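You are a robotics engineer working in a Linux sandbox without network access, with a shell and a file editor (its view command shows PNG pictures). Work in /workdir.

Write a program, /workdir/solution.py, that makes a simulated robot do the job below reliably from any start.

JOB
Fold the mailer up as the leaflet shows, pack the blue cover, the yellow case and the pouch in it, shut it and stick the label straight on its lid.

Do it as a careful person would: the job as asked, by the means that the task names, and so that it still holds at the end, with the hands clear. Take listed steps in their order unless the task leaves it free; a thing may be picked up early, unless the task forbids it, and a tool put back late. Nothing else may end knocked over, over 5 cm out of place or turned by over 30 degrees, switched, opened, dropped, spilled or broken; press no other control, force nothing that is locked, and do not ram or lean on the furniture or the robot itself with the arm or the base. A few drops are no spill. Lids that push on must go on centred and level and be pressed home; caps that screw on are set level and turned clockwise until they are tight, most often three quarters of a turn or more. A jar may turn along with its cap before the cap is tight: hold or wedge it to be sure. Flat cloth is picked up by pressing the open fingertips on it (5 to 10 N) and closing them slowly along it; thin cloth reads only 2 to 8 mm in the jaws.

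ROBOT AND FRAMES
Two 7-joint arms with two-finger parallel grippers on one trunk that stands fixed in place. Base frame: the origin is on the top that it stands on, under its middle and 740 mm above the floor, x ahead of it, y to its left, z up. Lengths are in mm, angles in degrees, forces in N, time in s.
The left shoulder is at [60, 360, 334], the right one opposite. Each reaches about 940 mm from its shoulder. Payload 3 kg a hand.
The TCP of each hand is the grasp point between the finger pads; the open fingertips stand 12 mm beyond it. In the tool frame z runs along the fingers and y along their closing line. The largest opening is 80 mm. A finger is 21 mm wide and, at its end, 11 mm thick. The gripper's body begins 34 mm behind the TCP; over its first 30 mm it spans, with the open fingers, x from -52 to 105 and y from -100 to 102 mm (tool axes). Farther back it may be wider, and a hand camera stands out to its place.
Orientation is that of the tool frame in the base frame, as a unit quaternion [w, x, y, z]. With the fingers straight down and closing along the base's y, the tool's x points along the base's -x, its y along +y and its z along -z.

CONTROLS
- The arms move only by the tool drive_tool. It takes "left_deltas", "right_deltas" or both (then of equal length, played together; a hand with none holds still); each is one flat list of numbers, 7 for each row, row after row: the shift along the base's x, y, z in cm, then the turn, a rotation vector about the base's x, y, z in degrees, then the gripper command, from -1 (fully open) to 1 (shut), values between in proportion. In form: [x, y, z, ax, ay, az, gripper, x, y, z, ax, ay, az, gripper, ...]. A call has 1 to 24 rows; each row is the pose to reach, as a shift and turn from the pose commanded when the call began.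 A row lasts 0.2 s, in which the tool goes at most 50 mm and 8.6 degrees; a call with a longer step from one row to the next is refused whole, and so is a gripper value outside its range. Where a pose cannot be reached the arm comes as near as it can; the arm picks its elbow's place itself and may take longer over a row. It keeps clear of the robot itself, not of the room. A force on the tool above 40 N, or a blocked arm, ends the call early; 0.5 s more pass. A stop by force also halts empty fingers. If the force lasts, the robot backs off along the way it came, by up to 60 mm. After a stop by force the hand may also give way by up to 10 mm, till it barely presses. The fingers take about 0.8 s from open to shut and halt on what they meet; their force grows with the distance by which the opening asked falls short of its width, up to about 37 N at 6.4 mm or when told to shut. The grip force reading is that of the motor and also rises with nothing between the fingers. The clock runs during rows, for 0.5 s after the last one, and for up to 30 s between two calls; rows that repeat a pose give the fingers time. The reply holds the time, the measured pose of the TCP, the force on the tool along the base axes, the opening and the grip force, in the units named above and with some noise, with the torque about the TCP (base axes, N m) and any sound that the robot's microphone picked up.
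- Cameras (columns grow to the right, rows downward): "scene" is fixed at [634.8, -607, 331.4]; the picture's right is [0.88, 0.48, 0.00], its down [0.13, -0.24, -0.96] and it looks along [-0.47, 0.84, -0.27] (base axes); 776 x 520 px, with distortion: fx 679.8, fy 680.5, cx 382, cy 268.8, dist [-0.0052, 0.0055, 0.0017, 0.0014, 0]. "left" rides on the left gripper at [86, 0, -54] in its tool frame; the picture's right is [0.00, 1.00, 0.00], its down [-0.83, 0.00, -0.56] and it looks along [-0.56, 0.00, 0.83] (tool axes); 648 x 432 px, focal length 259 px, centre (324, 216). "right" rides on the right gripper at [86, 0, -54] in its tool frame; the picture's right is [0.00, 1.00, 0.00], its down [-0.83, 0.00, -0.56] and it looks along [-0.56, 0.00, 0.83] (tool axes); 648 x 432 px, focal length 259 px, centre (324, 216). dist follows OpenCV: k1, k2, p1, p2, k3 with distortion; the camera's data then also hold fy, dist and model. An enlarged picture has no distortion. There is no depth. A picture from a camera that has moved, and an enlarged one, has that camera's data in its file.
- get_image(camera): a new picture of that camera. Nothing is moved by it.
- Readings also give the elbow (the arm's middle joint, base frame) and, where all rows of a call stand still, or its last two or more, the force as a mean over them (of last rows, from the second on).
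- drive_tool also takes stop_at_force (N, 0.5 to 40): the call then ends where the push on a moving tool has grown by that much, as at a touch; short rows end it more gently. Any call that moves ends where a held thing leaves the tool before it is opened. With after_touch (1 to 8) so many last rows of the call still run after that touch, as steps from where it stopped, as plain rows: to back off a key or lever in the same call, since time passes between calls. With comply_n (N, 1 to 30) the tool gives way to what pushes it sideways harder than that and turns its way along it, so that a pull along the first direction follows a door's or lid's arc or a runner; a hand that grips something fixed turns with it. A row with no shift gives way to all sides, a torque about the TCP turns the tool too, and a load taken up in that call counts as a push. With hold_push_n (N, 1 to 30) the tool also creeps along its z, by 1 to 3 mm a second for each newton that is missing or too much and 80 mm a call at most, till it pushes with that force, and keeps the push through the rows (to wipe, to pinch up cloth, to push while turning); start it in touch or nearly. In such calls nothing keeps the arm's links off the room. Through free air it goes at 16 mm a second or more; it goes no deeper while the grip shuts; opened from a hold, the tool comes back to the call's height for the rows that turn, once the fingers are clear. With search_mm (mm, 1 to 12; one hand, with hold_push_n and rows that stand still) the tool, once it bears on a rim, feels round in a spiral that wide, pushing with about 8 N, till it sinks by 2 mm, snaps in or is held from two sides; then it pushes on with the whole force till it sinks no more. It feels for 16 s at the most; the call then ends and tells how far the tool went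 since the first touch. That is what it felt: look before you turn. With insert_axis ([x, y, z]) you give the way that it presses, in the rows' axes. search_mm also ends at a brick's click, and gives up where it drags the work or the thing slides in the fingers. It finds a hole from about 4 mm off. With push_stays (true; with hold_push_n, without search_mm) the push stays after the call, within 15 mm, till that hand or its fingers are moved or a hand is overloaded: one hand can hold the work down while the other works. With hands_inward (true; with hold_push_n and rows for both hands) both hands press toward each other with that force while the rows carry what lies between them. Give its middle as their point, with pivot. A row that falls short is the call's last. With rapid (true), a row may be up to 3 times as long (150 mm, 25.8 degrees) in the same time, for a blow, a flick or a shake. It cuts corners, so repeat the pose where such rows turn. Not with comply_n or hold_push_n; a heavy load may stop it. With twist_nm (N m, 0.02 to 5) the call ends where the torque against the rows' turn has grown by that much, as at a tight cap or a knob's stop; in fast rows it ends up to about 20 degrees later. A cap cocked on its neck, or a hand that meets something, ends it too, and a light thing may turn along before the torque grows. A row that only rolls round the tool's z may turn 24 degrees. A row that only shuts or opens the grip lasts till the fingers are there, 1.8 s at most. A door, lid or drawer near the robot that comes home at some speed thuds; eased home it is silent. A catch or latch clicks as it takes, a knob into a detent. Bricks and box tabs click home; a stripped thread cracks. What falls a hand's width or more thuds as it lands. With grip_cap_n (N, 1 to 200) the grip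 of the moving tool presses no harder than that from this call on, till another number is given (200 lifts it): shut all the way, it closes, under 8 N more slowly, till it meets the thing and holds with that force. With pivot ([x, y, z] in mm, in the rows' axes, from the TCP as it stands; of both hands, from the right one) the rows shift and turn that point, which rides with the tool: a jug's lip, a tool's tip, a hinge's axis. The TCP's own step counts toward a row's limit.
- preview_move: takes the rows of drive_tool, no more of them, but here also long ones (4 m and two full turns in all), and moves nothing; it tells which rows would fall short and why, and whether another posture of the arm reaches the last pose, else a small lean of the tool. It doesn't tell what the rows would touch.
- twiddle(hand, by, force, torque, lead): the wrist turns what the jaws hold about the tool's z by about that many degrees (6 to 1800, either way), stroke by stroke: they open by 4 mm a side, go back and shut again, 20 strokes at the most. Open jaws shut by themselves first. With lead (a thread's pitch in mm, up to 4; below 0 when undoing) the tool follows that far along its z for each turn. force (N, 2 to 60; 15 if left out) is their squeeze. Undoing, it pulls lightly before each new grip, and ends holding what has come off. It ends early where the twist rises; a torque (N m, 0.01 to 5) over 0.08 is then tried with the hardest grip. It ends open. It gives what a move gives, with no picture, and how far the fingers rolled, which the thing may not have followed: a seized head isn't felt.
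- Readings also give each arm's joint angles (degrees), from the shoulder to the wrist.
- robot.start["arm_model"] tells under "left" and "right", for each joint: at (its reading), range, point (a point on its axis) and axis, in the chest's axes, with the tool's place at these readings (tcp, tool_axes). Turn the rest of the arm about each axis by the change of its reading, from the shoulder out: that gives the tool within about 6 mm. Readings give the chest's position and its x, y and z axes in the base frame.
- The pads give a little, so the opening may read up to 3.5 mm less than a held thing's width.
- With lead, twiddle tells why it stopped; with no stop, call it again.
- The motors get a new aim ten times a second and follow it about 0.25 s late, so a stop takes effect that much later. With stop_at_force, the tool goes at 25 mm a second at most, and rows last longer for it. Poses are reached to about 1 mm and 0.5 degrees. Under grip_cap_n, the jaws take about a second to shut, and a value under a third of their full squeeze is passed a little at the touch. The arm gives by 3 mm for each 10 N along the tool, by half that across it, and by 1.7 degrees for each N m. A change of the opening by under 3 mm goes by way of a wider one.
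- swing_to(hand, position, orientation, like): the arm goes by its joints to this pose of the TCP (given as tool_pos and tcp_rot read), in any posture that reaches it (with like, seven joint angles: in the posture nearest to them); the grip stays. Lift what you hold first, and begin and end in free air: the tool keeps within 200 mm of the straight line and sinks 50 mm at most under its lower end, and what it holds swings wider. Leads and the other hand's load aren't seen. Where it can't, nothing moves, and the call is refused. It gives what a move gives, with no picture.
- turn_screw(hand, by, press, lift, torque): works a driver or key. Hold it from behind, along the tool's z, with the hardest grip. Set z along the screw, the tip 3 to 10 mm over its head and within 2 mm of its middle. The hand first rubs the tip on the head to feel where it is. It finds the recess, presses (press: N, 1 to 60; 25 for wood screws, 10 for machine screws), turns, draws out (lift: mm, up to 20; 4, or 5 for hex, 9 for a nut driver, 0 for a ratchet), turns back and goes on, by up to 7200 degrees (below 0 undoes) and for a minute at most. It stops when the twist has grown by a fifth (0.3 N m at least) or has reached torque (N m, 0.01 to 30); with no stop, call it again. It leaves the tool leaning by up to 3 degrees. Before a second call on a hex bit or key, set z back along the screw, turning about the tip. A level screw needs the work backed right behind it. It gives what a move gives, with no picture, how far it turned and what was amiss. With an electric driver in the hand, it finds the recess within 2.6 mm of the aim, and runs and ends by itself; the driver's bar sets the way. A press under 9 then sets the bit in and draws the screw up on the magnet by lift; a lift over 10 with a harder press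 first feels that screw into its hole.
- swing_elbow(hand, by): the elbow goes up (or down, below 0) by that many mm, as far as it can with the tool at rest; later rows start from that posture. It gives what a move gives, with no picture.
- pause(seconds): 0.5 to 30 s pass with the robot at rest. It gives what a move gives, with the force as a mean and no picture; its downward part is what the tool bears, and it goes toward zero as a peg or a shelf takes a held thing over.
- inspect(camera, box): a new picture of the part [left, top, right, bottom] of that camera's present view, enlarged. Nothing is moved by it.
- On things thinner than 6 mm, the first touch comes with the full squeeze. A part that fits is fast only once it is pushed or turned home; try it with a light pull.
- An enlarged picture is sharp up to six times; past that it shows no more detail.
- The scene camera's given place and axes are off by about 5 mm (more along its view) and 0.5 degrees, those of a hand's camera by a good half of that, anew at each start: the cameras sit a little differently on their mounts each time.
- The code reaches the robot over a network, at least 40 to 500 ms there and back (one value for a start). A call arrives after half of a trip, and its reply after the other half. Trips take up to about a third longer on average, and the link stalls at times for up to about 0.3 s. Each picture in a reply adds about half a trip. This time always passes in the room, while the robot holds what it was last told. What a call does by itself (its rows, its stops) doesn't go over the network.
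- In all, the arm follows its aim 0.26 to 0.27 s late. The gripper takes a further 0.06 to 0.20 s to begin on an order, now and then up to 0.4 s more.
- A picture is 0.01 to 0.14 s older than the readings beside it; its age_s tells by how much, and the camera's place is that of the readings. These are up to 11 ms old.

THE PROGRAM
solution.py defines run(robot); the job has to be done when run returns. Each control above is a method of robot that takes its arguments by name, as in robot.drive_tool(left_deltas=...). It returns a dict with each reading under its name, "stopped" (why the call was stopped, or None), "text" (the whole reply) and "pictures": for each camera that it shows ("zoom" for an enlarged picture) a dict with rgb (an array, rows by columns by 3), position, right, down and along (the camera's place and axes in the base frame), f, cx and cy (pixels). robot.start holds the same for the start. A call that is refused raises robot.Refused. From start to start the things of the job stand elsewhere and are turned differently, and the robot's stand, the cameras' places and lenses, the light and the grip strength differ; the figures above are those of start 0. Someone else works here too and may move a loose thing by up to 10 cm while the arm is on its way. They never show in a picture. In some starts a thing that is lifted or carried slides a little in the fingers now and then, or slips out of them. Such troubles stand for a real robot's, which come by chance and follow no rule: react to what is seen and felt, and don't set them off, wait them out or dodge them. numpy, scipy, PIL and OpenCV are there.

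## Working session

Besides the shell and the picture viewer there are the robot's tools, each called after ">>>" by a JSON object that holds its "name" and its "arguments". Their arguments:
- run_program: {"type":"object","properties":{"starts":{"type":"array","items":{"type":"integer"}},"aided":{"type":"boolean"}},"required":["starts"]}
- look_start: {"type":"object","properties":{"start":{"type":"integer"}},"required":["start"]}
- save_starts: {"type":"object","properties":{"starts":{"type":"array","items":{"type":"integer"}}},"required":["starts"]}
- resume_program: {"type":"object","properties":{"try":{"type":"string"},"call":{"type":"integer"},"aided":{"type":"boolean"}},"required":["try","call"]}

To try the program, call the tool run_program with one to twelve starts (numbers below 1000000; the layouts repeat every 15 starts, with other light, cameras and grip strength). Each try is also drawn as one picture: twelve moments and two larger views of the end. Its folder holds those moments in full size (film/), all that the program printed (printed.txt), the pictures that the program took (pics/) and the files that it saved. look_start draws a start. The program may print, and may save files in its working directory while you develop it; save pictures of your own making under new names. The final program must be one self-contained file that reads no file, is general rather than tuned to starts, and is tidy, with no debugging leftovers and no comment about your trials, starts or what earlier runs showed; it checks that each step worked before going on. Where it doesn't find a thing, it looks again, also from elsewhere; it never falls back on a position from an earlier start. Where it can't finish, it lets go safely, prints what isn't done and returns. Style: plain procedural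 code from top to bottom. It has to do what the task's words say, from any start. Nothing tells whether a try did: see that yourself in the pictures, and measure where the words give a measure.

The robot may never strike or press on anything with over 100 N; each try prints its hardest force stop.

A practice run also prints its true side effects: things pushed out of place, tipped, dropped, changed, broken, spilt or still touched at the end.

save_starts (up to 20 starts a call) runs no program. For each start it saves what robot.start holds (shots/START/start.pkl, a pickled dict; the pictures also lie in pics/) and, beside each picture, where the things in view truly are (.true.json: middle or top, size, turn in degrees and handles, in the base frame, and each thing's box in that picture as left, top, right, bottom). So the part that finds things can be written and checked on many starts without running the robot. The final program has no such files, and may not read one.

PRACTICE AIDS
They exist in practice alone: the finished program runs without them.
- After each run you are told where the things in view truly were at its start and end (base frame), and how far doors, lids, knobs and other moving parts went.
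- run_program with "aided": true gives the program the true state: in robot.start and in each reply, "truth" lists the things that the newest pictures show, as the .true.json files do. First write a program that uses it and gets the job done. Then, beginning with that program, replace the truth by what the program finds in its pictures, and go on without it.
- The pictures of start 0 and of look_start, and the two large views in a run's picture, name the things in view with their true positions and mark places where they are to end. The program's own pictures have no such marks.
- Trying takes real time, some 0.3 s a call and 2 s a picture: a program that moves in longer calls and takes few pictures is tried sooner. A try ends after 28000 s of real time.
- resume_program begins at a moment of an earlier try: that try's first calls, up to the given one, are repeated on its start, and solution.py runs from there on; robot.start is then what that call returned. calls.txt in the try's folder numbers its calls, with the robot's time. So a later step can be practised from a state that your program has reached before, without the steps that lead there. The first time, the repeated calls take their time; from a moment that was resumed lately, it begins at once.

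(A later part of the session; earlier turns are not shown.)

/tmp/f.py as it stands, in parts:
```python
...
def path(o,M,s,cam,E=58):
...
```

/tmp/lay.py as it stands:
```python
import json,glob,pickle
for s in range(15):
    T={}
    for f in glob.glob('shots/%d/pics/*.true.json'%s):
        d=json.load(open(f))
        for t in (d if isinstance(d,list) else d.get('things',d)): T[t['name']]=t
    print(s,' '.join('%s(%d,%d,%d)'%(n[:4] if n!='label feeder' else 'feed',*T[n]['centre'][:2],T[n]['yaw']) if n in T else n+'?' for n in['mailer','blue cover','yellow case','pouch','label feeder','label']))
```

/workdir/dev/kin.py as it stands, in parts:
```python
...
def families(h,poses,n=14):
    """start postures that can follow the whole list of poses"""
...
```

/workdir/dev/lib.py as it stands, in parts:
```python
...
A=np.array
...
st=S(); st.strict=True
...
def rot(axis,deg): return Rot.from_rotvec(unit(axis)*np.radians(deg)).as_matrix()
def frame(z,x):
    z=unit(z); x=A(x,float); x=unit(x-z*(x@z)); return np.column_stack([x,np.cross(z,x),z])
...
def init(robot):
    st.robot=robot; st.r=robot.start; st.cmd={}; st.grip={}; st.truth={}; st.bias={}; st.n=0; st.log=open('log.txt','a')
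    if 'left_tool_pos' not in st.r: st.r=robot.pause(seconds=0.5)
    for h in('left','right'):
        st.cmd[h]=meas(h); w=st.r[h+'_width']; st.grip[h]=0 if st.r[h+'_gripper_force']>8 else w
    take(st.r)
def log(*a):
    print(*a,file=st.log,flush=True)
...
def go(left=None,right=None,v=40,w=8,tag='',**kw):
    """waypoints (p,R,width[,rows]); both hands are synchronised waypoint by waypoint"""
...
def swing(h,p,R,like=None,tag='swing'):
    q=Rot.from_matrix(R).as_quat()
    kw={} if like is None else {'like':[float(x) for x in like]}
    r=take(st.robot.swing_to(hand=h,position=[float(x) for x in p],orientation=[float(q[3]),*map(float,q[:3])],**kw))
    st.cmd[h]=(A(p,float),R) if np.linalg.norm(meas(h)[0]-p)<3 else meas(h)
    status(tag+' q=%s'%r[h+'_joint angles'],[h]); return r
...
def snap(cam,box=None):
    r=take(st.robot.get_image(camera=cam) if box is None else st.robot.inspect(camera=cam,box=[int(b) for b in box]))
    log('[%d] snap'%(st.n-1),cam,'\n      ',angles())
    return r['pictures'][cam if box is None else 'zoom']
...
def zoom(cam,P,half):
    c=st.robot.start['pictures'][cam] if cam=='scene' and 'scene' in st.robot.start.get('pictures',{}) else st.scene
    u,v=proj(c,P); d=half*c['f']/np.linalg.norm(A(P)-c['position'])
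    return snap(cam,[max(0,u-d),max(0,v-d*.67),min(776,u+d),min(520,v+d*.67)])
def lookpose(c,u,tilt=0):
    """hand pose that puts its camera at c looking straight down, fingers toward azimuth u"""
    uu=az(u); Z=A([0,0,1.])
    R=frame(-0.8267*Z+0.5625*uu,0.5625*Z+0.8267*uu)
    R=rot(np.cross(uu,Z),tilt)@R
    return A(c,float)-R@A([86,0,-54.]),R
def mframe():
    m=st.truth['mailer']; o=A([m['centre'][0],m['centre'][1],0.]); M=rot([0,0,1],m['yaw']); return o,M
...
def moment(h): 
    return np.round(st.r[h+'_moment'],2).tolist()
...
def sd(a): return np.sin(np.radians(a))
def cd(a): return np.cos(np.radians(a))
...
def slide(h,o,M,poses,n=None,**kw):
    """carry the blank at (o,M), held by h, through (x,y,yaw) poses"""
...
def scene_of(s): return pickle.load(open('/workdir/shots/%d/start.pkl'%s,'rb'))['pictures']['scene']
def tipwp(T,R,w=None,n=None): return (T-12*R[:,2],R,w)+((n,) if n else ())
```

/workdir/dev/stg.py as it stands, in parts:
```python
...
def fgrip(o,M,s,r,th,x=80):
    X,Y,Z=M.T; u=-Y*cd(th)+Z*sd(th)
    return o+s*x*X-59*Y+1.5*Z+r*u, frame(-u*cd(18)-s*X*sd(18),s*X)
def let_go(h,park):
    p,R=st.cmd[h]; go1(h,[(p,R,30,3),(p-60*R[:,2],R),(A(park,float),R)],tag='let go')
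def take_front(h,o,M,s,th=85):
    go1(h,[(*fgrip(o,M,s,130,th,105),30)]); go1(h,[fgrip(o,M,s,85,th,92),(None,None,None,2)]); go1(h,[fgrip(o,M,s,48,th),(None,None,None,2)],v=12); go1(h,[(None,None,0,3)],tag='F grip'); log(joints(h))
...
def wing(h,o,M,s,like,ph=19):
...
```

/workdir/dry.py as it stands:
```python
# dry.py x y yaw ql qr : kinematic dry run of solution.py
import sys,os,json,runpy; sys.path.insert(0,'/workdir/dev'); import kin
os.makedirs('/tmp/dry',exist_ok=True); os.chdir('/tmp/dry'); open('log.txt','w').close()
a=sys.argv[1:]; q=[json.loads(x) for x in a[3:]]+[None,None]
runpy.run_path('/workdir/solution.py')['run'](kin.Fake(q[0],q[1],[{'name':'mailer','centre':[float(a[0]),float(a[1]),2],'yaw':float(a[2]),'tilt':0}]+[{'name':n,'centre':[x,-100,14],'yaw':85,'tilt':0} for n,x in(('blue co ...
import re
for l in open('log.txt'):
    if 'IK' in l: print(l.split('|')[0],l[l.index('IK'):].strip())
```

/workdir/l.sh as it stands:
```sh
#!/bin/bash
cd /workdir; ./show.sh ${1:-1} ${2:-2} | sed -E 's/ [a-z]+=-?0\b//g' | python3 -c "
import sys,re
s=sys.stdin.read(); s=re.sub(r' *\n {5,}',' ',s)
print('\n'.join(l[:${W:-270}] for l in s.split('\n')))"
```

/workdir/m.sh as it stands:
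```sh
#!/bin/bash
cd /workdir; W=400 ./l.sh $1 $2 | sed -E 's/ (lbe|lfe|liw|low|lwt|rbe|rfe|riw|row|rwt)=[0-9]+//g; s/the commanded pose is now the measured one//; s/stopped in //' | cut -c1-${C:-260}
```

View /tmp/a.png

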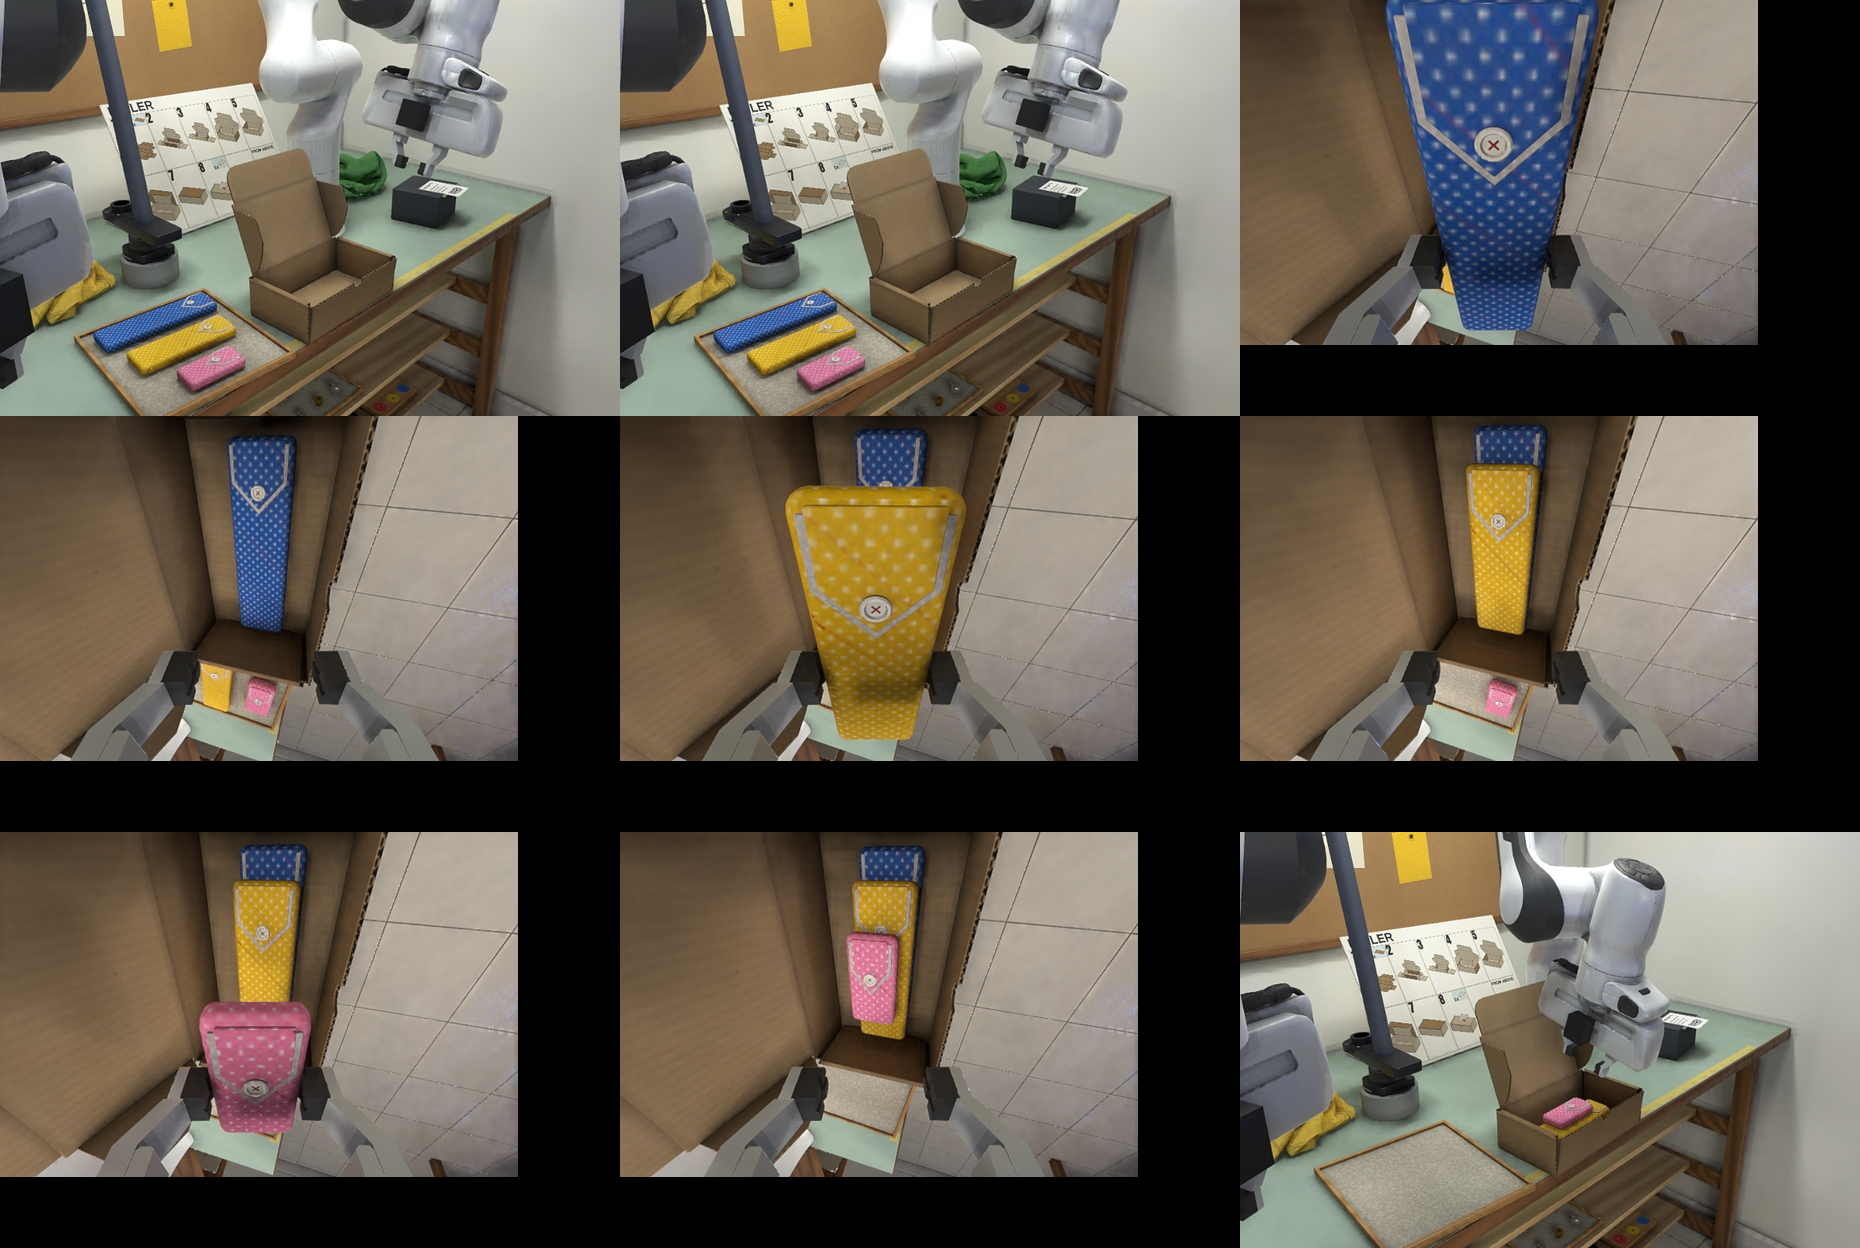

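```bash
cd /workdir
cat dev/kin.py; cat dev/tools.py; python3 /tmp/lay.py
```

```text
import numpy as np, pickle
from scipy.spatial.transform import Rotation as Rot
A=np.array
MODEL=pickle.load(open('/workdir/shots/0/start.pkl','rb'))['arm_model']
CH=A([0,0,334.])
def rod(a,t):
    K=A([[0,-a[2],a[1]],[a[2],0,-a[0]],[-a[1],a[0],0]]); return np.eye(3)+np.sin(t)*K+(1-np.cos(t))*K@K
def fk(h,q):
    m=MODEL[h]; R=np.eye(3); t=np.zeros(3); P=[];W=[]
    for i in range(7):
        p=A(m['point'][i]); a=A(m['axis'][i]); a=a/np.linalg.norm(a)
        P.append(R@p+t+CH); W.append(R@a)
        Q=rod(a,np.radians(q[i]-m['at'][i])); t=t+R@(p-Q@p); R=R@Q
    return R@A(m['tcp'])+t+CH,R@A(m['tool_axes']).T,A(P),A(W)
def ik(h,p,R,q0,it=80,center=0.05):
    rg=A(MODEL[h]['range']); q=A(q0,float); mid=rg.mean(1); half=(rg[:,1]-rg[:,0])/2
    for k in range(it):
        t,Q,P,W=fk(h,q)
        e=np.r_[(p-t)/300,Rot.from_matrix(R@Q.T).as_rotvec()]
        J=np.vstack([np.cross(W,t-P).T/300,W.T])
        Ji=J.T@np.linalg.inv(J@J.T+1e-4*np.eye(6))
        u=(q-mid)/half
        d=Ji@e-(np.eye(7)-Ji@J)@(center*u**3*(k<it-10)*3)
        d*=min(1,0.3/max(1e-9,abs(d).max()))
        q=np.clip(q+np.degrees(d),rg[:,0],rg[:,1])
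        if center==0 and np.linalg.norm(e)<1e-4: break
    t,Q,P,W=fk(h,q)
    err=np.linalg.norm(p-t)+np.degrees(Rot.from_matrix(R@Q.T).magnitude())*3
    return q,err,np.minimum(q-rg[:,0],rg[:,1]-q).min()
def solutions(h,p,R,n=12,seed=0):
    rg=A(MODEL[h]['range']); r=np.random.default_rng(seed); out=[]
    for k in range(n):
        q0=A([r.uniform(-60,100),r.uniform(-30,60),r.uniform(-40,40),r.uniform(80,160),r.uniform(-120,120),r.uniform(0,150),r.uniform(-190,100)])
        q,e,m=ik(h,A(p,float),R,q0)
        if e<1 and not any(abs(q-o[0]).max()<25 for o in out): out.append((np.round(q),round(m)))
    return sorted(out,key=lambda o:-o[1])
def follow(h,q,poses,verbose=False):
    """IK continuation; returns joints, worst error, least margin"""
    q=A(q,float); we=0; wm=999; out=[]
    for p,R in poses:
        q,e,m=ik(h,A(p,float),R,q,it=25,center=0.02); we=max(we,e); wm=min(wm,m); out.append((q,e,m))
    return q,we,wm,out
class Fake:
    """kinematic stand-in for the robot: reports reach trouble only"""
    class Refused(Exception): pass
    def __init__(s,ql=None,qr=None,truth=None):
        s.q={'left':A(ql if ql is not None else [-34.8,-31,4.3,160.4,2.8,50.5,-33.]),'right':A(qr if qr is not None else [39.5,26.2,4.2,93.5,-2.1,60.4,44.4])}
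        s.c={h:fk(h,s.q[h])[:2] for h in s.q}; s.w={'left':80,'right':80}; s.truth=truth or []; s.start=s.reply()
    def reply(s,**x):
        r={'time':0,'text':'','stopped':None,'truth':s.truth,**x}
        for h in s.q:
            p,R=s.c[h]; qq=Rot.from_matrix(R).as_quat()
            r.update({h+'_tool_pos':p.tolist(),h+'_tcp_rot':[qq[3],*qq[:3]],h+'_wrist_force':[0,0,0],h+'_moment':[0,0,0],h+'_width':s.w[h],h+'_gripper_force':0,h+'_joint angles':s.q[h].round().tolist()})
        return r
    def drive_tool(s,**k):
        x={}
        for h in s.q:
            d=k.get(h+'_deltas')
            if not d: continue
            d=A(d).reshape(-1,7); p0,R0=s.c[h]
            P=[(p0+10*r[:3],Rot.from_rotvec(np.radians(r[3:6])).as_matrix()@R0) for r in d]
            s.q[h],e,m,_=follow(h,s.q[h],P); s.c[h]=P[-1]; s.w[h]=40*(1-d[-1,6])
            x['IK'+h[0]]='%s err%.0f margin%.0f q%s'%('BAD' if e>2 or m<3 else '',e,m,s.q[h].round().astype(int).tolist())
        return s.reply(**x)
    def swing_to(s,hand,position,orientation,like=None):
        o=orientation; R=Rot.from_quat([*o[1:],o[0]]).as_matrix()
        s.q[hand],e,m=ik(hand,A(position),R,like if like else s.q[hand]); s.c[hand]=(A(position),R)
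        return s.reply(IK='%s err%.0f margin%.0f'%('BAD' if e>2 else '',e,m))
    def pause(s,**k): return s.reply()
    def get_image(s,camera): return s.reply(pictures={camera:None})
    def inspect(s,**k): return s.reply(pictures={'zoom':None})
def families(h,poses,n=14):
    """start postures that can follow the whole list of poses"""
    dense=[]
    for (p,R),(p1,R1) in zip(poses,poses[1:]):
        rv=Rot.from_matrix(R1@R.T).as_rotvec(); k=int(max(np.linalg.norm(p1-p)/40,np.degrees(np.linalg.norm(rv))/10))+1
        dense+=[(p+(p1-p)*i/k,Rot.from_rotvec(rv*i/k).as_matrix()@R) for i in range(1,k+1)]
    for q,m in solutions(h,poses[0][0],poses[0][1],n):
        q1,e,m1,_=follow(h,q,dense)
        if e<2: print('   ',q.astype(int).tolist(),'->',q1.round().astype(int).tolist(),'margin %.0f'%min(m,m1))
def wrist(h,q):
    t,R,P,W=fk(h,q)
    a=np.linalg.lstsq(np.c_[W[4],-W[5]],P[5]-P[4],rcond=None)[0]; return P[4]+a[0]*W[4],W[5],P[3],t,R
import numpy as np, json, cv2
from PIL import Image
A=np.array
def load(f):
    c=json.load(open(f[:-4]+'.json')); c['rgb']=A(Image.open(f).convert('RGB'))
    for k in('position','right','down','along'): c[k]=A(c[k])
    return c
def proj(c,P):
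    d=A(P,float)-c['position']; z=d@c['along']
    return np.stack([c['cx']+c['f']*(d@c['right'])/z,c['cy']+c.get('fy',c['f'])*(d@c['down'])/z],-1)
def rect(c,o,yaw,xr,yr,s,z=3):
    X,Y=np.meshgrid(np.arange(xr[0],xr[1],1/s),np.arange(yr[1],yr[0],-1/s))
    a=np.radians(yaw)
    P=np.stack([o[0]+X*np.cos(a)-Y*np.sin(a),o[1]+X*np.sin(a)+Y*np.cos(a),X*0+z],-1)
    uv=proj(c,P).astype(np.float32)
    return cv2.remap(c['rgb'],uv[...,0]-.5,uv[...,1]-.5,cv2.INTER_CUBIC)
def grid(im,xr,yr,s,step=20):
    im=im.copy(); ov=im.copy()
    for x in range(int(np.ceil(xr[0]/step))*step,xr[1],step):
        u=int((x-xr[0])*s); cv2.line(ov,(u,0),(u,im.shape[0]),(0,0,255),1); cv2.putText(im,str(x),(u+1,10),0,.35,(255,255,0),1)
    for y in range(int(np.ceil(yr[0]/step))*step,yr[1],step):
        v=int((yr[1]-y)*s); cv2.line(ov,(0,v),(im.shape[1],v),(0,0,255),1); cv2.putText(im,str(y),(1,v-1),0,.35,(255,255,0),1)
    return cv2.addWeighted(im,.8,ov,.2,0)
0 mail(231,250,97) blue(275,-148,-94) yell(198,-143,-94) pouc(126,-138,-94) feed(137,615,103) labe(174,623,103)
1 mail(221,233,92) blue(115,-141,93) yell(191,-138,93) pouc(264,-134,93) feed(198,627,101) labe(236,634,101)
2 mail(275,225,102) blue(180,-182,89) yell(257,-183,89) pouc(330,-184,89) feed(254,612,123) labe(286,633,123)
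3 mail(197,250,84) blue(135,-125,89) yell(212,-126,89) pouc(285,-126,89) feed(153,611,117) labe(187,628,117)
4 mail(219,200,59) blue(314,-185,-93) yell(237,-181,-93) pouc(164,-178,-93) feed(211,549,105) labe(248,559,105)
5 mail(220,238,102) blue(107,-162,90) yell(184,-163,90) pouc(257,-163,90) feed(198,605,60) labe(231,586,60)
6 mail(218,275,71) blue(127,-148,87) yell(204,-151,87) pouc(277,-155,87) feed(205,595,66) labe(240,579,66)
7 mail(210,211,92) blue(175,-166,78) yell(250,-182,78) pouc(322,-197,78) feed(210,546,97) labe(248,551,97)
8 mail(242,245,103) blue(115,-142,95) yell(192,-134,95) pouc(264,-128,95) label feeder? labe(148,624,63)
9 mail(244,242,92) blue(112,-153,89) yell(189,-154,89) pouc(262,-155,89) feed(203,575,90) labe(241,575,90)
10 mail(229,233,96) blue(265,-143,-88) yell(188,-146,-88) pouc(115,-149,-88) feed(125,619,98) labe(162,624,98)
11 mail(254,264,91) blue(135,-120,88) yell(212,-122,88) pouc(285,-124,88) feed(196,594,101) labe(233,601,101)
12 mail(209,259,81) blue(170,-76,-1) yell(168,-153,-1) pouc(167,-226,-1) feed(187,631,68) labe(222,616,68)
13 mail(256,202,99) blue(108,-155,82) yell(184,-166,82) pouc(256,-176,82) feed(208,637,67) labe(243,623,67)
14 mail(244,265,83) blue(178,-57,-1) yell(176,-134,-1) pouc(175,-207,-1) feed(147,627,68) labe(182,613,68)
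```

```bash
cd /workdir; cat >> dev/stg.py <<'EOF'
def lidpt(o,M,e,r,x=0,up=0):
    X,Y,Z=M.T; return o+x*X+65.6*Y+64.7*Z+r*(-Y*cd(e)+Z*sd(e))+up*(Y*sd(e)+Z*cd(e))
def tuckpose(o,M,e,th,s=-1,x=92,d=33,pitch=8,L=114.5):
    X,Y,Z=M.T; t=-Y*cd(e-th)+Z*sd(e-th)
    return lidpt(o,M,e,L,s*x)+d*t,frame(-s*X*cd(pitch)+t*sd(pitch),-t)
EOF
cat > /tmp/t.py <<'EOF'
import sys; sys.path.insert(0,'/workdir/dev')
from stg import *; import kin
for pos in[(296,154,92),(290,150,80),(290,170,105)]:
    o=A([*pos[:2],0.]); M=rot(Z,pos[2]); print(pos)
    P=[tuckpose(o,M,111,0,x=150)]+[tuckpose(o,M,e,th) for e,th in[(111,0),(105,45),(90,80),(60,95),(24,95)]]+[tuckpose(o,M,24,95,x=150)]
    kin.families('right',P,30)
    print(' presser')
    X,Y,Z=M.T
    P=[(lidpt(o,M,e,75,30,14),frame(-Z,X)) for e in(45,25,0)]
    kin.families('left',P,8)
EOF
python3 /tmp/t.py
```

```text
(296, 154, 92)
    [-8, 7, 52, 173, 128, 92, -203] -> [-27, 49, 51, 144, 107, 48, -29] margin 1
    [50, 4, -4, 174, 131, 96, -199] -> [-6, 35, 34, 146, 114, 64, -23] margin 0
    [18, 5, 27, 174, 130, 95, -201] -> [-22, 44, 47, 145, 109, 52, -28] margin 0
 presser
(290, 150, 80)
 presser
    [97, -57, -81, 171, -76, 59, -13] -> [112, -44, -98, 165, -82, 45, -10] margin 3
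(290, 170, 105)
    [3, 10, 30, 164, 105, 91, -196] -> [-12, 44, 42, 134, 93, 54, -12] margin 10
    [52, 9, -17, 165, 109, 98, -194] -> [8, 36, 22, 135, 100, 68, -11] margin 9
    [-67, -29, 109, 167, 123, 120, -184] -> [-95, -51, 130, 138, 130, 110, 5] margin 7
 presser
```

```bash
cd /workdir; cat > /tmp/t.py <<'EOF'
import sys; sys.path.insert(0,'/workdir/dev')
from stg import *; import kin
for pos in[(285,180,60),(285,160,60),(285,170,50),(285,170,70),(330,170,60)]:
    o=A([*pos[:2],0.]); M=rot(Z,pos[2]); print(pos)
    P=[tuckpose(o,M,111,0,1,x=150)]+[tuckpose(o,M,e,th,1) for e,th in[(111,0),(105,45),(90,80),(60,95),(24,95)]]+[tuckpose(o,M,24,95,1,x=150)]
    kin.families('left',P,30)
    print(' presser')
    X,Y,Z=M.T
    P=[(lidpt(o,M,e,75,-10,14),frame(-Z,-X)) for e in(45,25,0)]
    kin.families('right',P,6)
EOF
python3 /tmp/t.py
```

```text
(285, 180, 60)
    [-74, 23, 38, 147, 21, 106, -182] -> [-29, 37, 14, 130, 43, 87, -3] margin 18
    [64, -63, -113, 148, -1, 98, -145] -> [104, -62, -126, 134, 8, 70, 26] margin 16
    [-108, 48, 64, 148, 7, 99, -159] -> [-33, 37, 18, 130, 41, 85, -2] margin 16
    [-47, 19, 14, 146, 25, 110, -191] -> [-23, 36, 9, 130, 45, 89, -5] margin 18
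 presser
    [27, 31, 44, 120, -32, 42, 31] -> [29, 35, 36, 120, -35, 36, 30] margin 54
    [53, 23, 16, 121, -11, 37, 17] -> [52, 29, 14, 121, -13, 31, 16] margin 52
    [89, 24, -20, 121, 13, 37, 1] -> [81, 29, -14, 122, 13, 31, -2] margin 52
(285, 160, 60)
    [-71, 22, 38, 149, 24, 105, -183] -> [-28, 36, 15, 131, 45, 85, -3] margin 17
    [-107, 48, 65, 150, 8, 96, -158] -> [-32, 37, 19, 131, 43, 84, -2] margin 14
    [65, -62, -113, 151, 0, 95, -146] -> [106, -62, -126, 135, 10, 67, 25] margin 14
    [-46, 18, 15, 148, 27, 109, -190] -> [-22, 36, 10, 131, 47, 87, -5] margin 17
 presser
    [23, 29, 46, 124, -32, 40, 31] -> [26, 33, 38, 124, -36, 35, 30] margin 50
    [52, 21, 17, 125, -10, 35, 16] -> [50, 27, 14, 125, -13, 29, 15] margin 48
    [92, 22, -22, 125, 14, 36, -1] -> [83, 27, -16, 125, 15, 30, -4] margin 48
(285, 170, 50)
    [-80, 36, 51, 140, 15, 107, -171] -> [-24, 40, 17, 123, 38, 89, 0] margin 24
    [77, -66, -113, 141, -1, 102, -143] -> [112, -66, -125, 126, 4, 75, 30] margin 23
    [-41, 23, 16, 138, 23, 113, -188] -> [-18, 39, 11, 123, 41, 92, -2] margin 21
 presser
    [54, 22, 15, 122, -10, 36, 26] -> [53, 27, 13, 124, -12, 30, 24] margin 50
(285, 170, 70)
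    [-62, 14, 22, 156, 27, 105, -191] -> [-30, 33, 10, 138, 50, 84, -8] margin 10
    [51, -59, -113, 158, -1, 92, -148] -> [98, -57, -127, 142, 16, 63, 20] margin 7
    [-121, 44, 66, 158, 9, 93, -162] -> [-38, 34, 18, 138, 47, 81, -6] margin 7
    [-33, 13, -5, 155, 30, 108, -196] -> [-19, 32, 1, 137, 53, 88, -11] margin 11
 presser
    [20, 32, 50, 122, -37, 42, 24] -> [23, 36, 42, 121, -40, 37, 23] margin 52
    [52, 22, 17, 124, -11, 36, 7] -> [50, 28, 15, 123, -14, 31, 6] margin 50
    [85, 21, -16, 124, 10, 36, -7] -> [77, 27, -11, 123, 10, 30, -11] margin 50
(330, 170, 60)
    [-75, 30, 44, 141, 23, 105, -176] -> [-28, 40, 16, 123, 44, 88, 1] margin 24
    [72, -65, -113, 143, 3, 96, -144] -> [109, -66, -125, 126, 9, 71, 29] margin 21
    [-48, 23, 18, 140, 29, 111, -186] -> [-23, 40, 11, 122, 46, 90, -1] margin 23
 presser
    [21, 33, 45, 118, -34, 43, 28] -> [24, 37, 38, 117, -37, 38, 26] margin 56
    [53, 24, 13, 119, -8, 37, 11] -> [51, 30, 11, 119, -10, 32, 9] margin 54
    [88, 25, -23, 119, 16, 38, -6] -> [80, 30, -17, 119, 16, 33, -9] margin 55
```

```bash
cd /workdir; cat >> dev/stg.py <<'EOF'
def presser(o,M,e,r=85,up=3):
    X,Y,Z=M.T; return tipwp(lidpt(o,M,e,r,-5,up)+9.2*Y*(e>3),frame(-Z,-X),0)
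def tuck_a(o,M,e0=111):
    X,Y,Z=M.T
    go(left=[(None,None,60,1)]); swing('left',*tuckpose(o,M,e0,0,1,x=180),like=[-74,23,38,147,21,106,-182])
    go(left=[tuckpose(o,M,e0,0,1,x=120),(None,None,None,2)]); go(left=[tuckpose(o,M,e0,0,1),(None,None,None,2)],v=15); snap('left'); go(left=[(None,None,0,4)],tag='pinch')
    K=A([(e0,0),(108,30),(100,60),(85,82),(65,92),(45,93)])
    for a,b in zip(K,K[1:]):
        go(left=[tuckpose(o,M,*(a+(b-a)*t),1) for t in np.linspace(0,1,7)[1:]],v=20,tag=str(b)); log(moment('left')); snap('scene')
EOF
cat > solution.py <<'EOF'
import sys; sys.path.insert(0,'/workdir/dev')
from stg import *
def run(robot):
    init(robot); st.scene=scene_of(11); st.grip['right']=40; st.grip['left']=47
    o,M=mframe()
    go(left=[(A([400,200,220]),None),(A([400,450,250]),None)])
    p,R=fgrip(o,M,-1,150,85,115); swing('right',p,R,like=[40,25,10,120,0,50,0])
    take_front('right',o,M,-1)
    o,M=slide('right',o,M,[(285,175,58)])
    let_go('right',[330,0,260]); go(right=[(None,frame(-Z,-M[:,0]),0)]); snap('scene')
    o,M=mframe(); tuck_a(o,M)
EOF
python3 dry.py 296 154 92 "[-14,10,50,162,4,23,-56]" "[0,20,0,120,0,60,0]" | grep -c BAD
```

```text
7
```

>>> {"name": "resume_program", "arguments": {"try": "047_start11", "call": 180, "aided": true}}

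```text
start 11: the program crashed; ended at 454 s after 24 calls; force stops 1, the hardest at 41 N; side effects: order box flap is still touched; order box right dust is still touched; picture: runs/048_start11/film.png
truly, at the start (base frame, mm): mailer middle [254.0, 264.0, 2.0], turned 91.0 degrees; blue cover middle [135.0, -120.0, 14.0], turned 88.0 degrees; mailer inside top [250.0, 263.0, 3.0], turned 91.0 degrees; yellow case middle [212.0, -122.0, 14.0], turned 88.0 degrees; pouch middle [285.0, -124.0, 14.0], turned 88.0 degrees; label middle [233.0, 601.0, 75.0], turned 101.0 degrees; mailer right front ear middle [341.0, 397.0, 2.0], turned to -0.0 degrees (shut 90.0, open 0.0); mailer right inner wall middle [250.0, 473.0, 2.0], turned to 0.0 degrees (shut 90.0, open 0.0); mailer right wall top middle [251.0, 438.0, 2.0], turned to 0.0 degrees (shut 90.0, open 0.0); mailer right outer wall middle [251.0, 403.0, 2.0], turned to -0.0 degrees (shut 90.0, open 0.0); mailer front wall middle [345.0, 265.0, 2.0], turned to -0.0 degrees (shut 90.0, open 0.0); label feeder middle [196.0, 594.0, 38.0], turned 101.0 degrees; mailer left front ear middle [346.0, 134.0, 2.0], turned to -0.0 degrees (shut 90.0, open 0.0); mailer right back ear middle [162.0, 393.0, 2.0], turned to 0.0 degrees (shut 90.0, open 0.0)
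truly, at the end (base frame, mm): mailer middle [259.0, 182.0, 10.0], turned 57.0 degrees; blue cover middle [265.0, 176.0, 19.0], turned 58.0 degrees; yellow case middle [264.0, 171.0, 35.0], turned 58.0 degrees; pouch middle [262.0, 172.0, 51.0], turned 57.0 degrees; label middle [233.0, 601.0, 75.0], turned 101.0 degrees; mailer right lid wing middle [307.0, 263.0, 120.0], turned to 98.3 degrees (shut 90.0, open 0.0); mailer tuck flap middle [285.0, 166.0, 167.0], turned to 86.5 degrees (shut 90.0, open 0.0); mailer right wall top middle [325.0, 266.0, 73.0], turned to 89.4 degrees (shut 90.0, open 0.0); mailer lid middle [239.0, 196.0, 131.0], turned to 27.6 degrees (shut 90.0, open 0.0); mailer right inner wall middle [319.0, 265.0, 42.0], turned to 90.0 degrees (shut 90.0, open 0.0); mailer right outer wall middle [322.0, 271.0, 41.0], turned to 89.5 degrees (shut 90.0, open 0.0); mailer right front ear middle [350.0, 249.0, 37.0], turned to 89.5 degrees (shut 90.0, open 0.0); mailer front wall middle [315.0, 147.0, 32.0], turned to 84.9 degrees (shut 90.0, open 0.0); mailer back wall middle [212.0, 213.0, 51.0], turned to 85.2 degrees (shut 90.0, open 0.0); mailer left lid wing middle [200.0, 99.0, 120.0], turned to 76.2 degrees (shut 90.0, open 0.0); mailer left wall top middle [210.0, 89.0, 73.0], turned to 94.6 degrees (shut 90.0, open 0.0)
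truly, parts that move: mailer right front ear turns from 90 (shut) to 0 (open) degrees: -0 at the start, -0 to 89.5 on the way, 89.5 at the end; mailer right inner wall turns from 90 (shut) to 0 (open) degrees: 0 at the start, 0 to 90 on the way, 90 at the end; mailer right wall top turns from 90 (shut) to 0 (open) degrees: 0 at the start, 0 to 89.4 on the way, 89.4 at the end; mailer right outer wall turns from 90 (shut) to 0 (open) degrees: -0 at the start, -0 to 89.5 on the way, 89.5 at the end; mailer front wall turns from 90 (shut) to 0 (open) degrees: -0 at the start, -0 to 84.9 on the way, 84.9 at the end; mailer left front ear turns from 90 (shut) to 0 (open) degrees: -0 at the start, -0 to 89.5 on the way, 89.5 at the end; mailer right back ear turns from 90 (shut) to 0 (open) degrees: 0 at the start, 0 to 89.5 on the way, 89.5 at the end; mailer right lid wing turns from 90 (shut) to 0 (open) degrees: 88.8 at the start, 88.8 to 98.3 on the way, 98.3 at the end
stopped: [65 92]
```

```bash
cd /workdir; C=230 ./m.sh 0.7 3
```

```text
runs/048_start11
[1 t422]  | L [399.3, 450.6, 250.1] F[1.5, 0.0, -0.7] w47.6 | R [479.9, -399.6, 249.6] F[-0.4, -0.4, 0.3] w40.1 M[296, 154, 2] y91 t0 fw=84 l=-16 rlw=89
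[2 t426] swing q=[-10.4, 15.9, 58.9, 143.2, 7.4, 18.8, -50.7] | R [369.7, 39.9, 151.3] F[-1.3, -0.3, 0.6] w40.1 M[296, 154, 2] y91 t0 bw=84 fw=84 llw=83 l=-16
[3 t427]  | L [400.1, 449.8, 249.2] F[-0.8, 0.4, -0.3] w47.6 | R [370.1, 48.8, 130.0] F[0.8, -0.1, 0.3] w30.0 M[296, 154, 2] y91 t0 bw=84 fw=84 llw=83 l=-16
[4 t428]  | L [400.1, 450.0, 249.2] F[-0.0, -0.1, -0.0] w47.6 | R [363.4, 61.5, 86.9] F[0.0, 0.0, -0.5] w30.0 M[296, 154, 2] y91 t0 bw=84 fw=84 llw=83 l=-16
[5 t430]  | L [400.1, 449.9, 249.2] F[0.0, 0.1, 0.1] w47.6 | R [359.5, 76.0, 49.6] F[0.2, 0.2, -0.2] w30.0 M[292, 152, 2] y89 t0 bw=84 fw=84 llw=82 l=-16
[6 t432] F grip | L [400.1, 449.9, 249.2] F[-0.1, -0.4, -0.2] w47.6 | R [360.6, 76.0, 49.9] F[-0.2, 0.6, 1.2] w2.3 M[296, 150, 2] y91 t0 bw=84 fw=84 llw=81 l=-19
[16, 33, 34, 136, -6, 7, -40]
[7 t434] slide | L [400.1, 449.9, 249.2] F[-0.1, 0.1, 0.0] w47.6 | R [296.3, 73.8, 50.2] F[-0.4, -1.0, 1.9] w2.3 M[282, 171, 2] y58 t0 bw=84 fw=84 llw=78 l=-18
[8 t437] let go | L [400.1, 449.9, 249.1] F[-0.2, -0.3, -0.8] w47.6 | R [333.2, 0.9, 257.0] F[0.2, -0.3, -1.2] w29.6 M[281, 171, 2] y57 t0 fw=84 llw=76 rlw=89
[9 t438]  | L [400.1, 449.9, 249.2] F[-0.1, 0.9, -0.5] w47.6 | R [329.9, 0.6, 260.5] F[-1.2, 0.2, -0.4] w0.0 M[281, 171, 2] y57 t0 fw=84 llw=76 rlw=89
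[10] snap scene M[281, 171, 2] y57 t0 fw=84 llw=76 rlw=89
[11 t439]  | L [400.9, 449.2, 249.2] F[0.1, -0.1, 0.1] w59.7 | R [329.8, 0.2, 260.6] F[-0.8, 0.5, -0.3] w0.0 M[281, 171, 2] y57 t0 fw=84 llw=76 rlw=89
[12 t442] swing q=[-71.7, 26.8, 37.2, 140.6, 18.9, 109.2, -180.5] | L [279.5, 386.8, 202.4] F[-0.5, 0.1, -0.4] w59.7 M[281, 171, 2] y57 t0 llw=76 l=-16 rlw=89
[13 t443]  | L [246.6, 338.2, 203.0] F[-0.4, -0.6, 0.1] w59.7 | R [329.8, 0.2, 260.6] F[0.1, 0.2, 0.0] w0.0 M[281, 171, 2] y57 t0 bw=84 l=-16 rlw=89
[14 t444]  | L [232.0, 313.1, 201.8] F[0.2, -0.2, -0.0] w59.7 | R [329.8, 0.1, 260.6] F[0.1, 0.3, -0.3] w0.0 M[281, 171, 2] y57 t0 bw=84 llw=76 l=-16 rlw=89
[15] snap left M[281, 171, 2] y57 t0 bw=84 fw=84 llw=76 l=-16 rlw=89
[16 t446] pinch | L [232.8, 312.6, 201.9] F[0.0, 0.2, -0.1] w2.1 | R [329.8, 0.2, 260.6] F[-0.2, 0.1, 0.3] w0.0 M[281, 171, 2] y57 t0 bw=84 fw=84 llw=76 l=-15 rlw=89
[17 t448] [108  30] | L [251.3, 298.1, 207.3] F[-0.1, 1.1, 5.1] w2.1 | R [329.8, 0.2, 260.6] F[-1.0, -0.4, -0.2] w0.0 M[274, 174, 2] y58 t0 bw=84 fw=84 llw=76 l=-8 rlw=89 tft=24
[-0.26, -0.14, 0.04]
[18] snap scene M[274, 174, 2] y58 t0 bw=84 fw=84 llw=76 l=-8 rlw=89 tft=24
[19 t450] [100  60] | L [278.4, 280.6, 199.6] F[0.2, 0.2, 5.3] w2.1 | R [329.8, 0.2, 260.6] F[0.7, -0.2, 0.6] w0.0 M[265, 179, 2] y58 t0 bw=84 fw=84 llw=76 l=5 rlw=89 tft=51
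[-0.11, -0.1, 0.03]
[20] snap scene M[265, 179, 2] y58 t0 bw=84 fw=84 llw=76 l=5 rlw=89 tft=51
[21 t452] [85 82] | L [310.6, 260.6, 181.2] F[-0.8, -0.9, 1.3] w2.1 | R [329.9, 0.2, 260.6] F[-0.1, 0.1, -0.3] w0.0 M[257, 184, 4] y57 t3 bw=84 fw=84 llw=76 l=20 rlw=89 tft=70
[-0.12, -0.08, -0.04]
[22] snap scene M[257, 184, 4] y57 t3 bw=84 fw=84 llw=76 l=20 rlw=89 tft=70
[23 t454] [65 92] | L [339.1, 241.9, 164.0] F[-0.8, 0.1, 5.1] w2.1 | R [329.8, 0.1, 260.6] F[-0.8, -0.3, 1.0] w0.0 STOP:row 6 (left hand): the force on the tool passed its limit at 41 N (the readings are from after the stop); the 
[24] snap scene M[259, 182, 10] y57 t9 bw=85 fw=85 llw=76 l=28 rlw=98 tft=86
stopped: [65 92]
```

View /tmp/a.png

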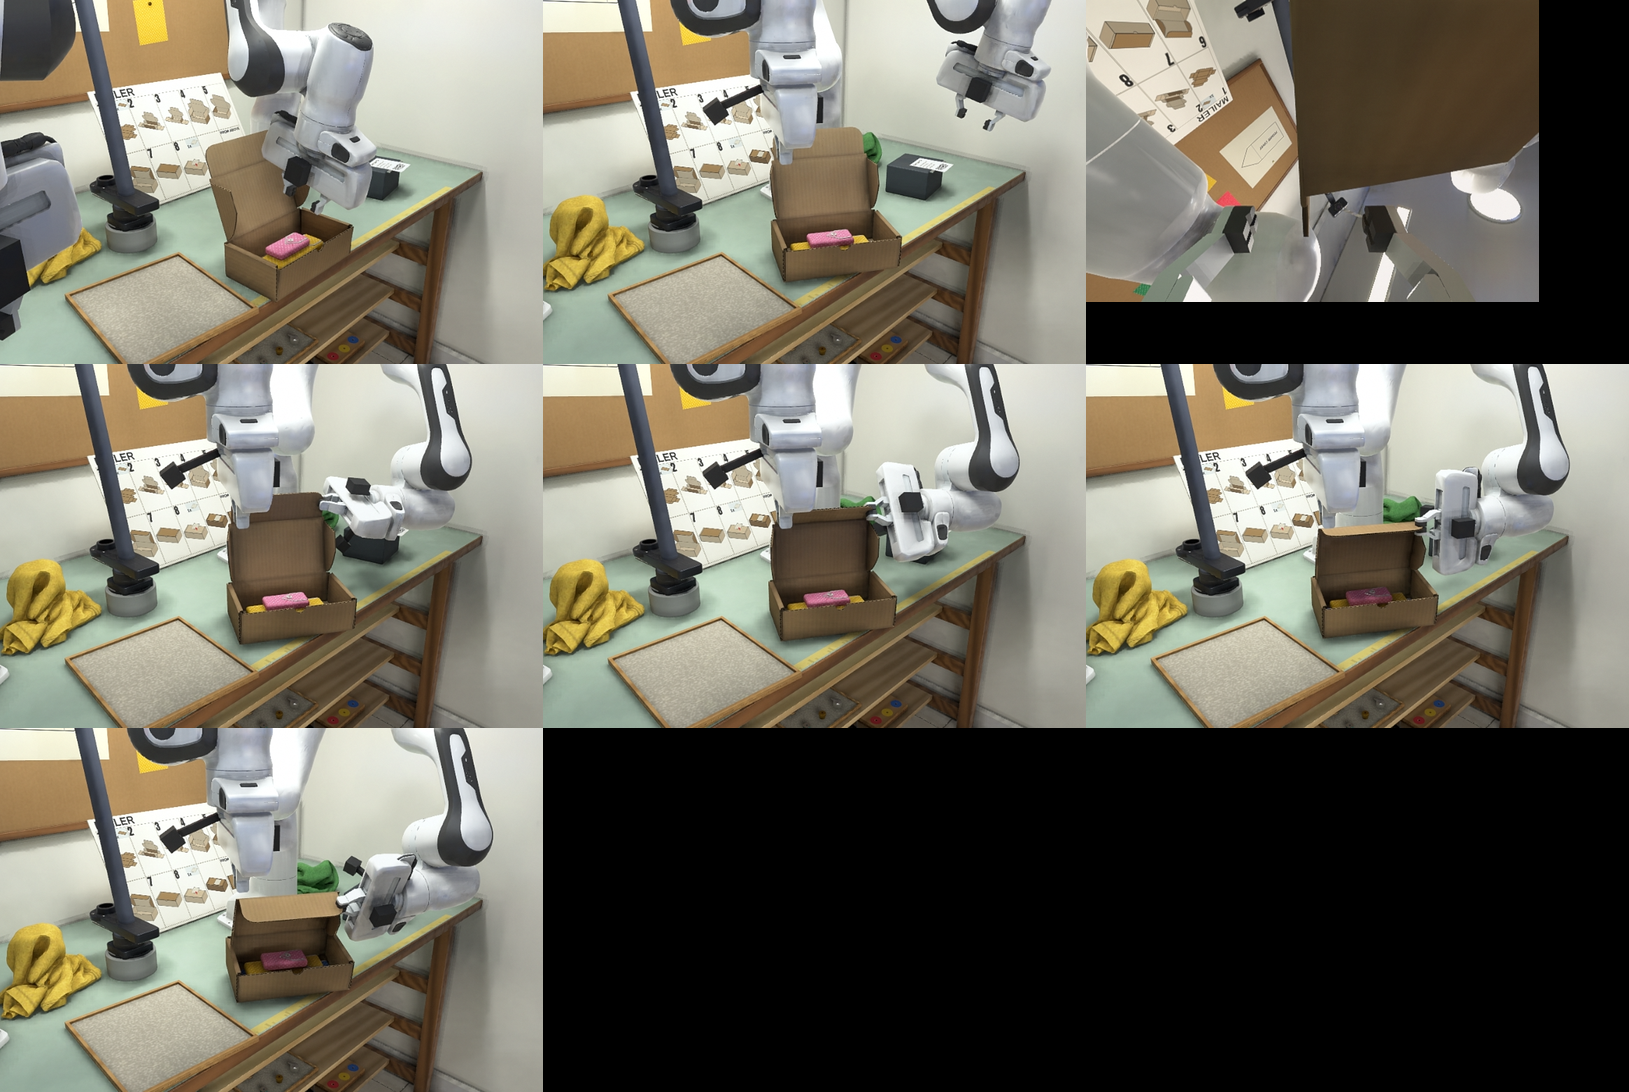

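```bash
cd /workdir
cat > solution.py <<'EOF'
import sys; sys.path.insert(0,'/workdir/dev')
from stg import *
def run(robot):
    init(robot); st.scene=scene_of(11); st.grip['right']=0; st.grip['left']=0
    snap('left')
    o,M=mframe(); X,Y,Z=M.T
    zoom('scene',o+95*X+130*Z,70); zoom('scene',o-100*X+30*Y+100*Z,70)
    p,R=lookpose(o-330*X+20*Y+110*Z,0)
    c=o-300*X+20*Y+130*Z; R=frame(X*cd(25)+Z*sd(25)*0-Z*sd(0),Z); R=frame(X*cd(20)+Z*sd(20),Z)
    R=frame(X*cd(10)-Z*sd(10),Z); p=o-200*X-20*Y+110*Z
    swing('right',p,R); snap('right')
EOF
tail -4 runs/048_start11/calls.txt
```

```text
201 451.9 s drive_tool
202 451.9 s get_image
203 454.2 s drive_tool
204 454.3 s get_image
```

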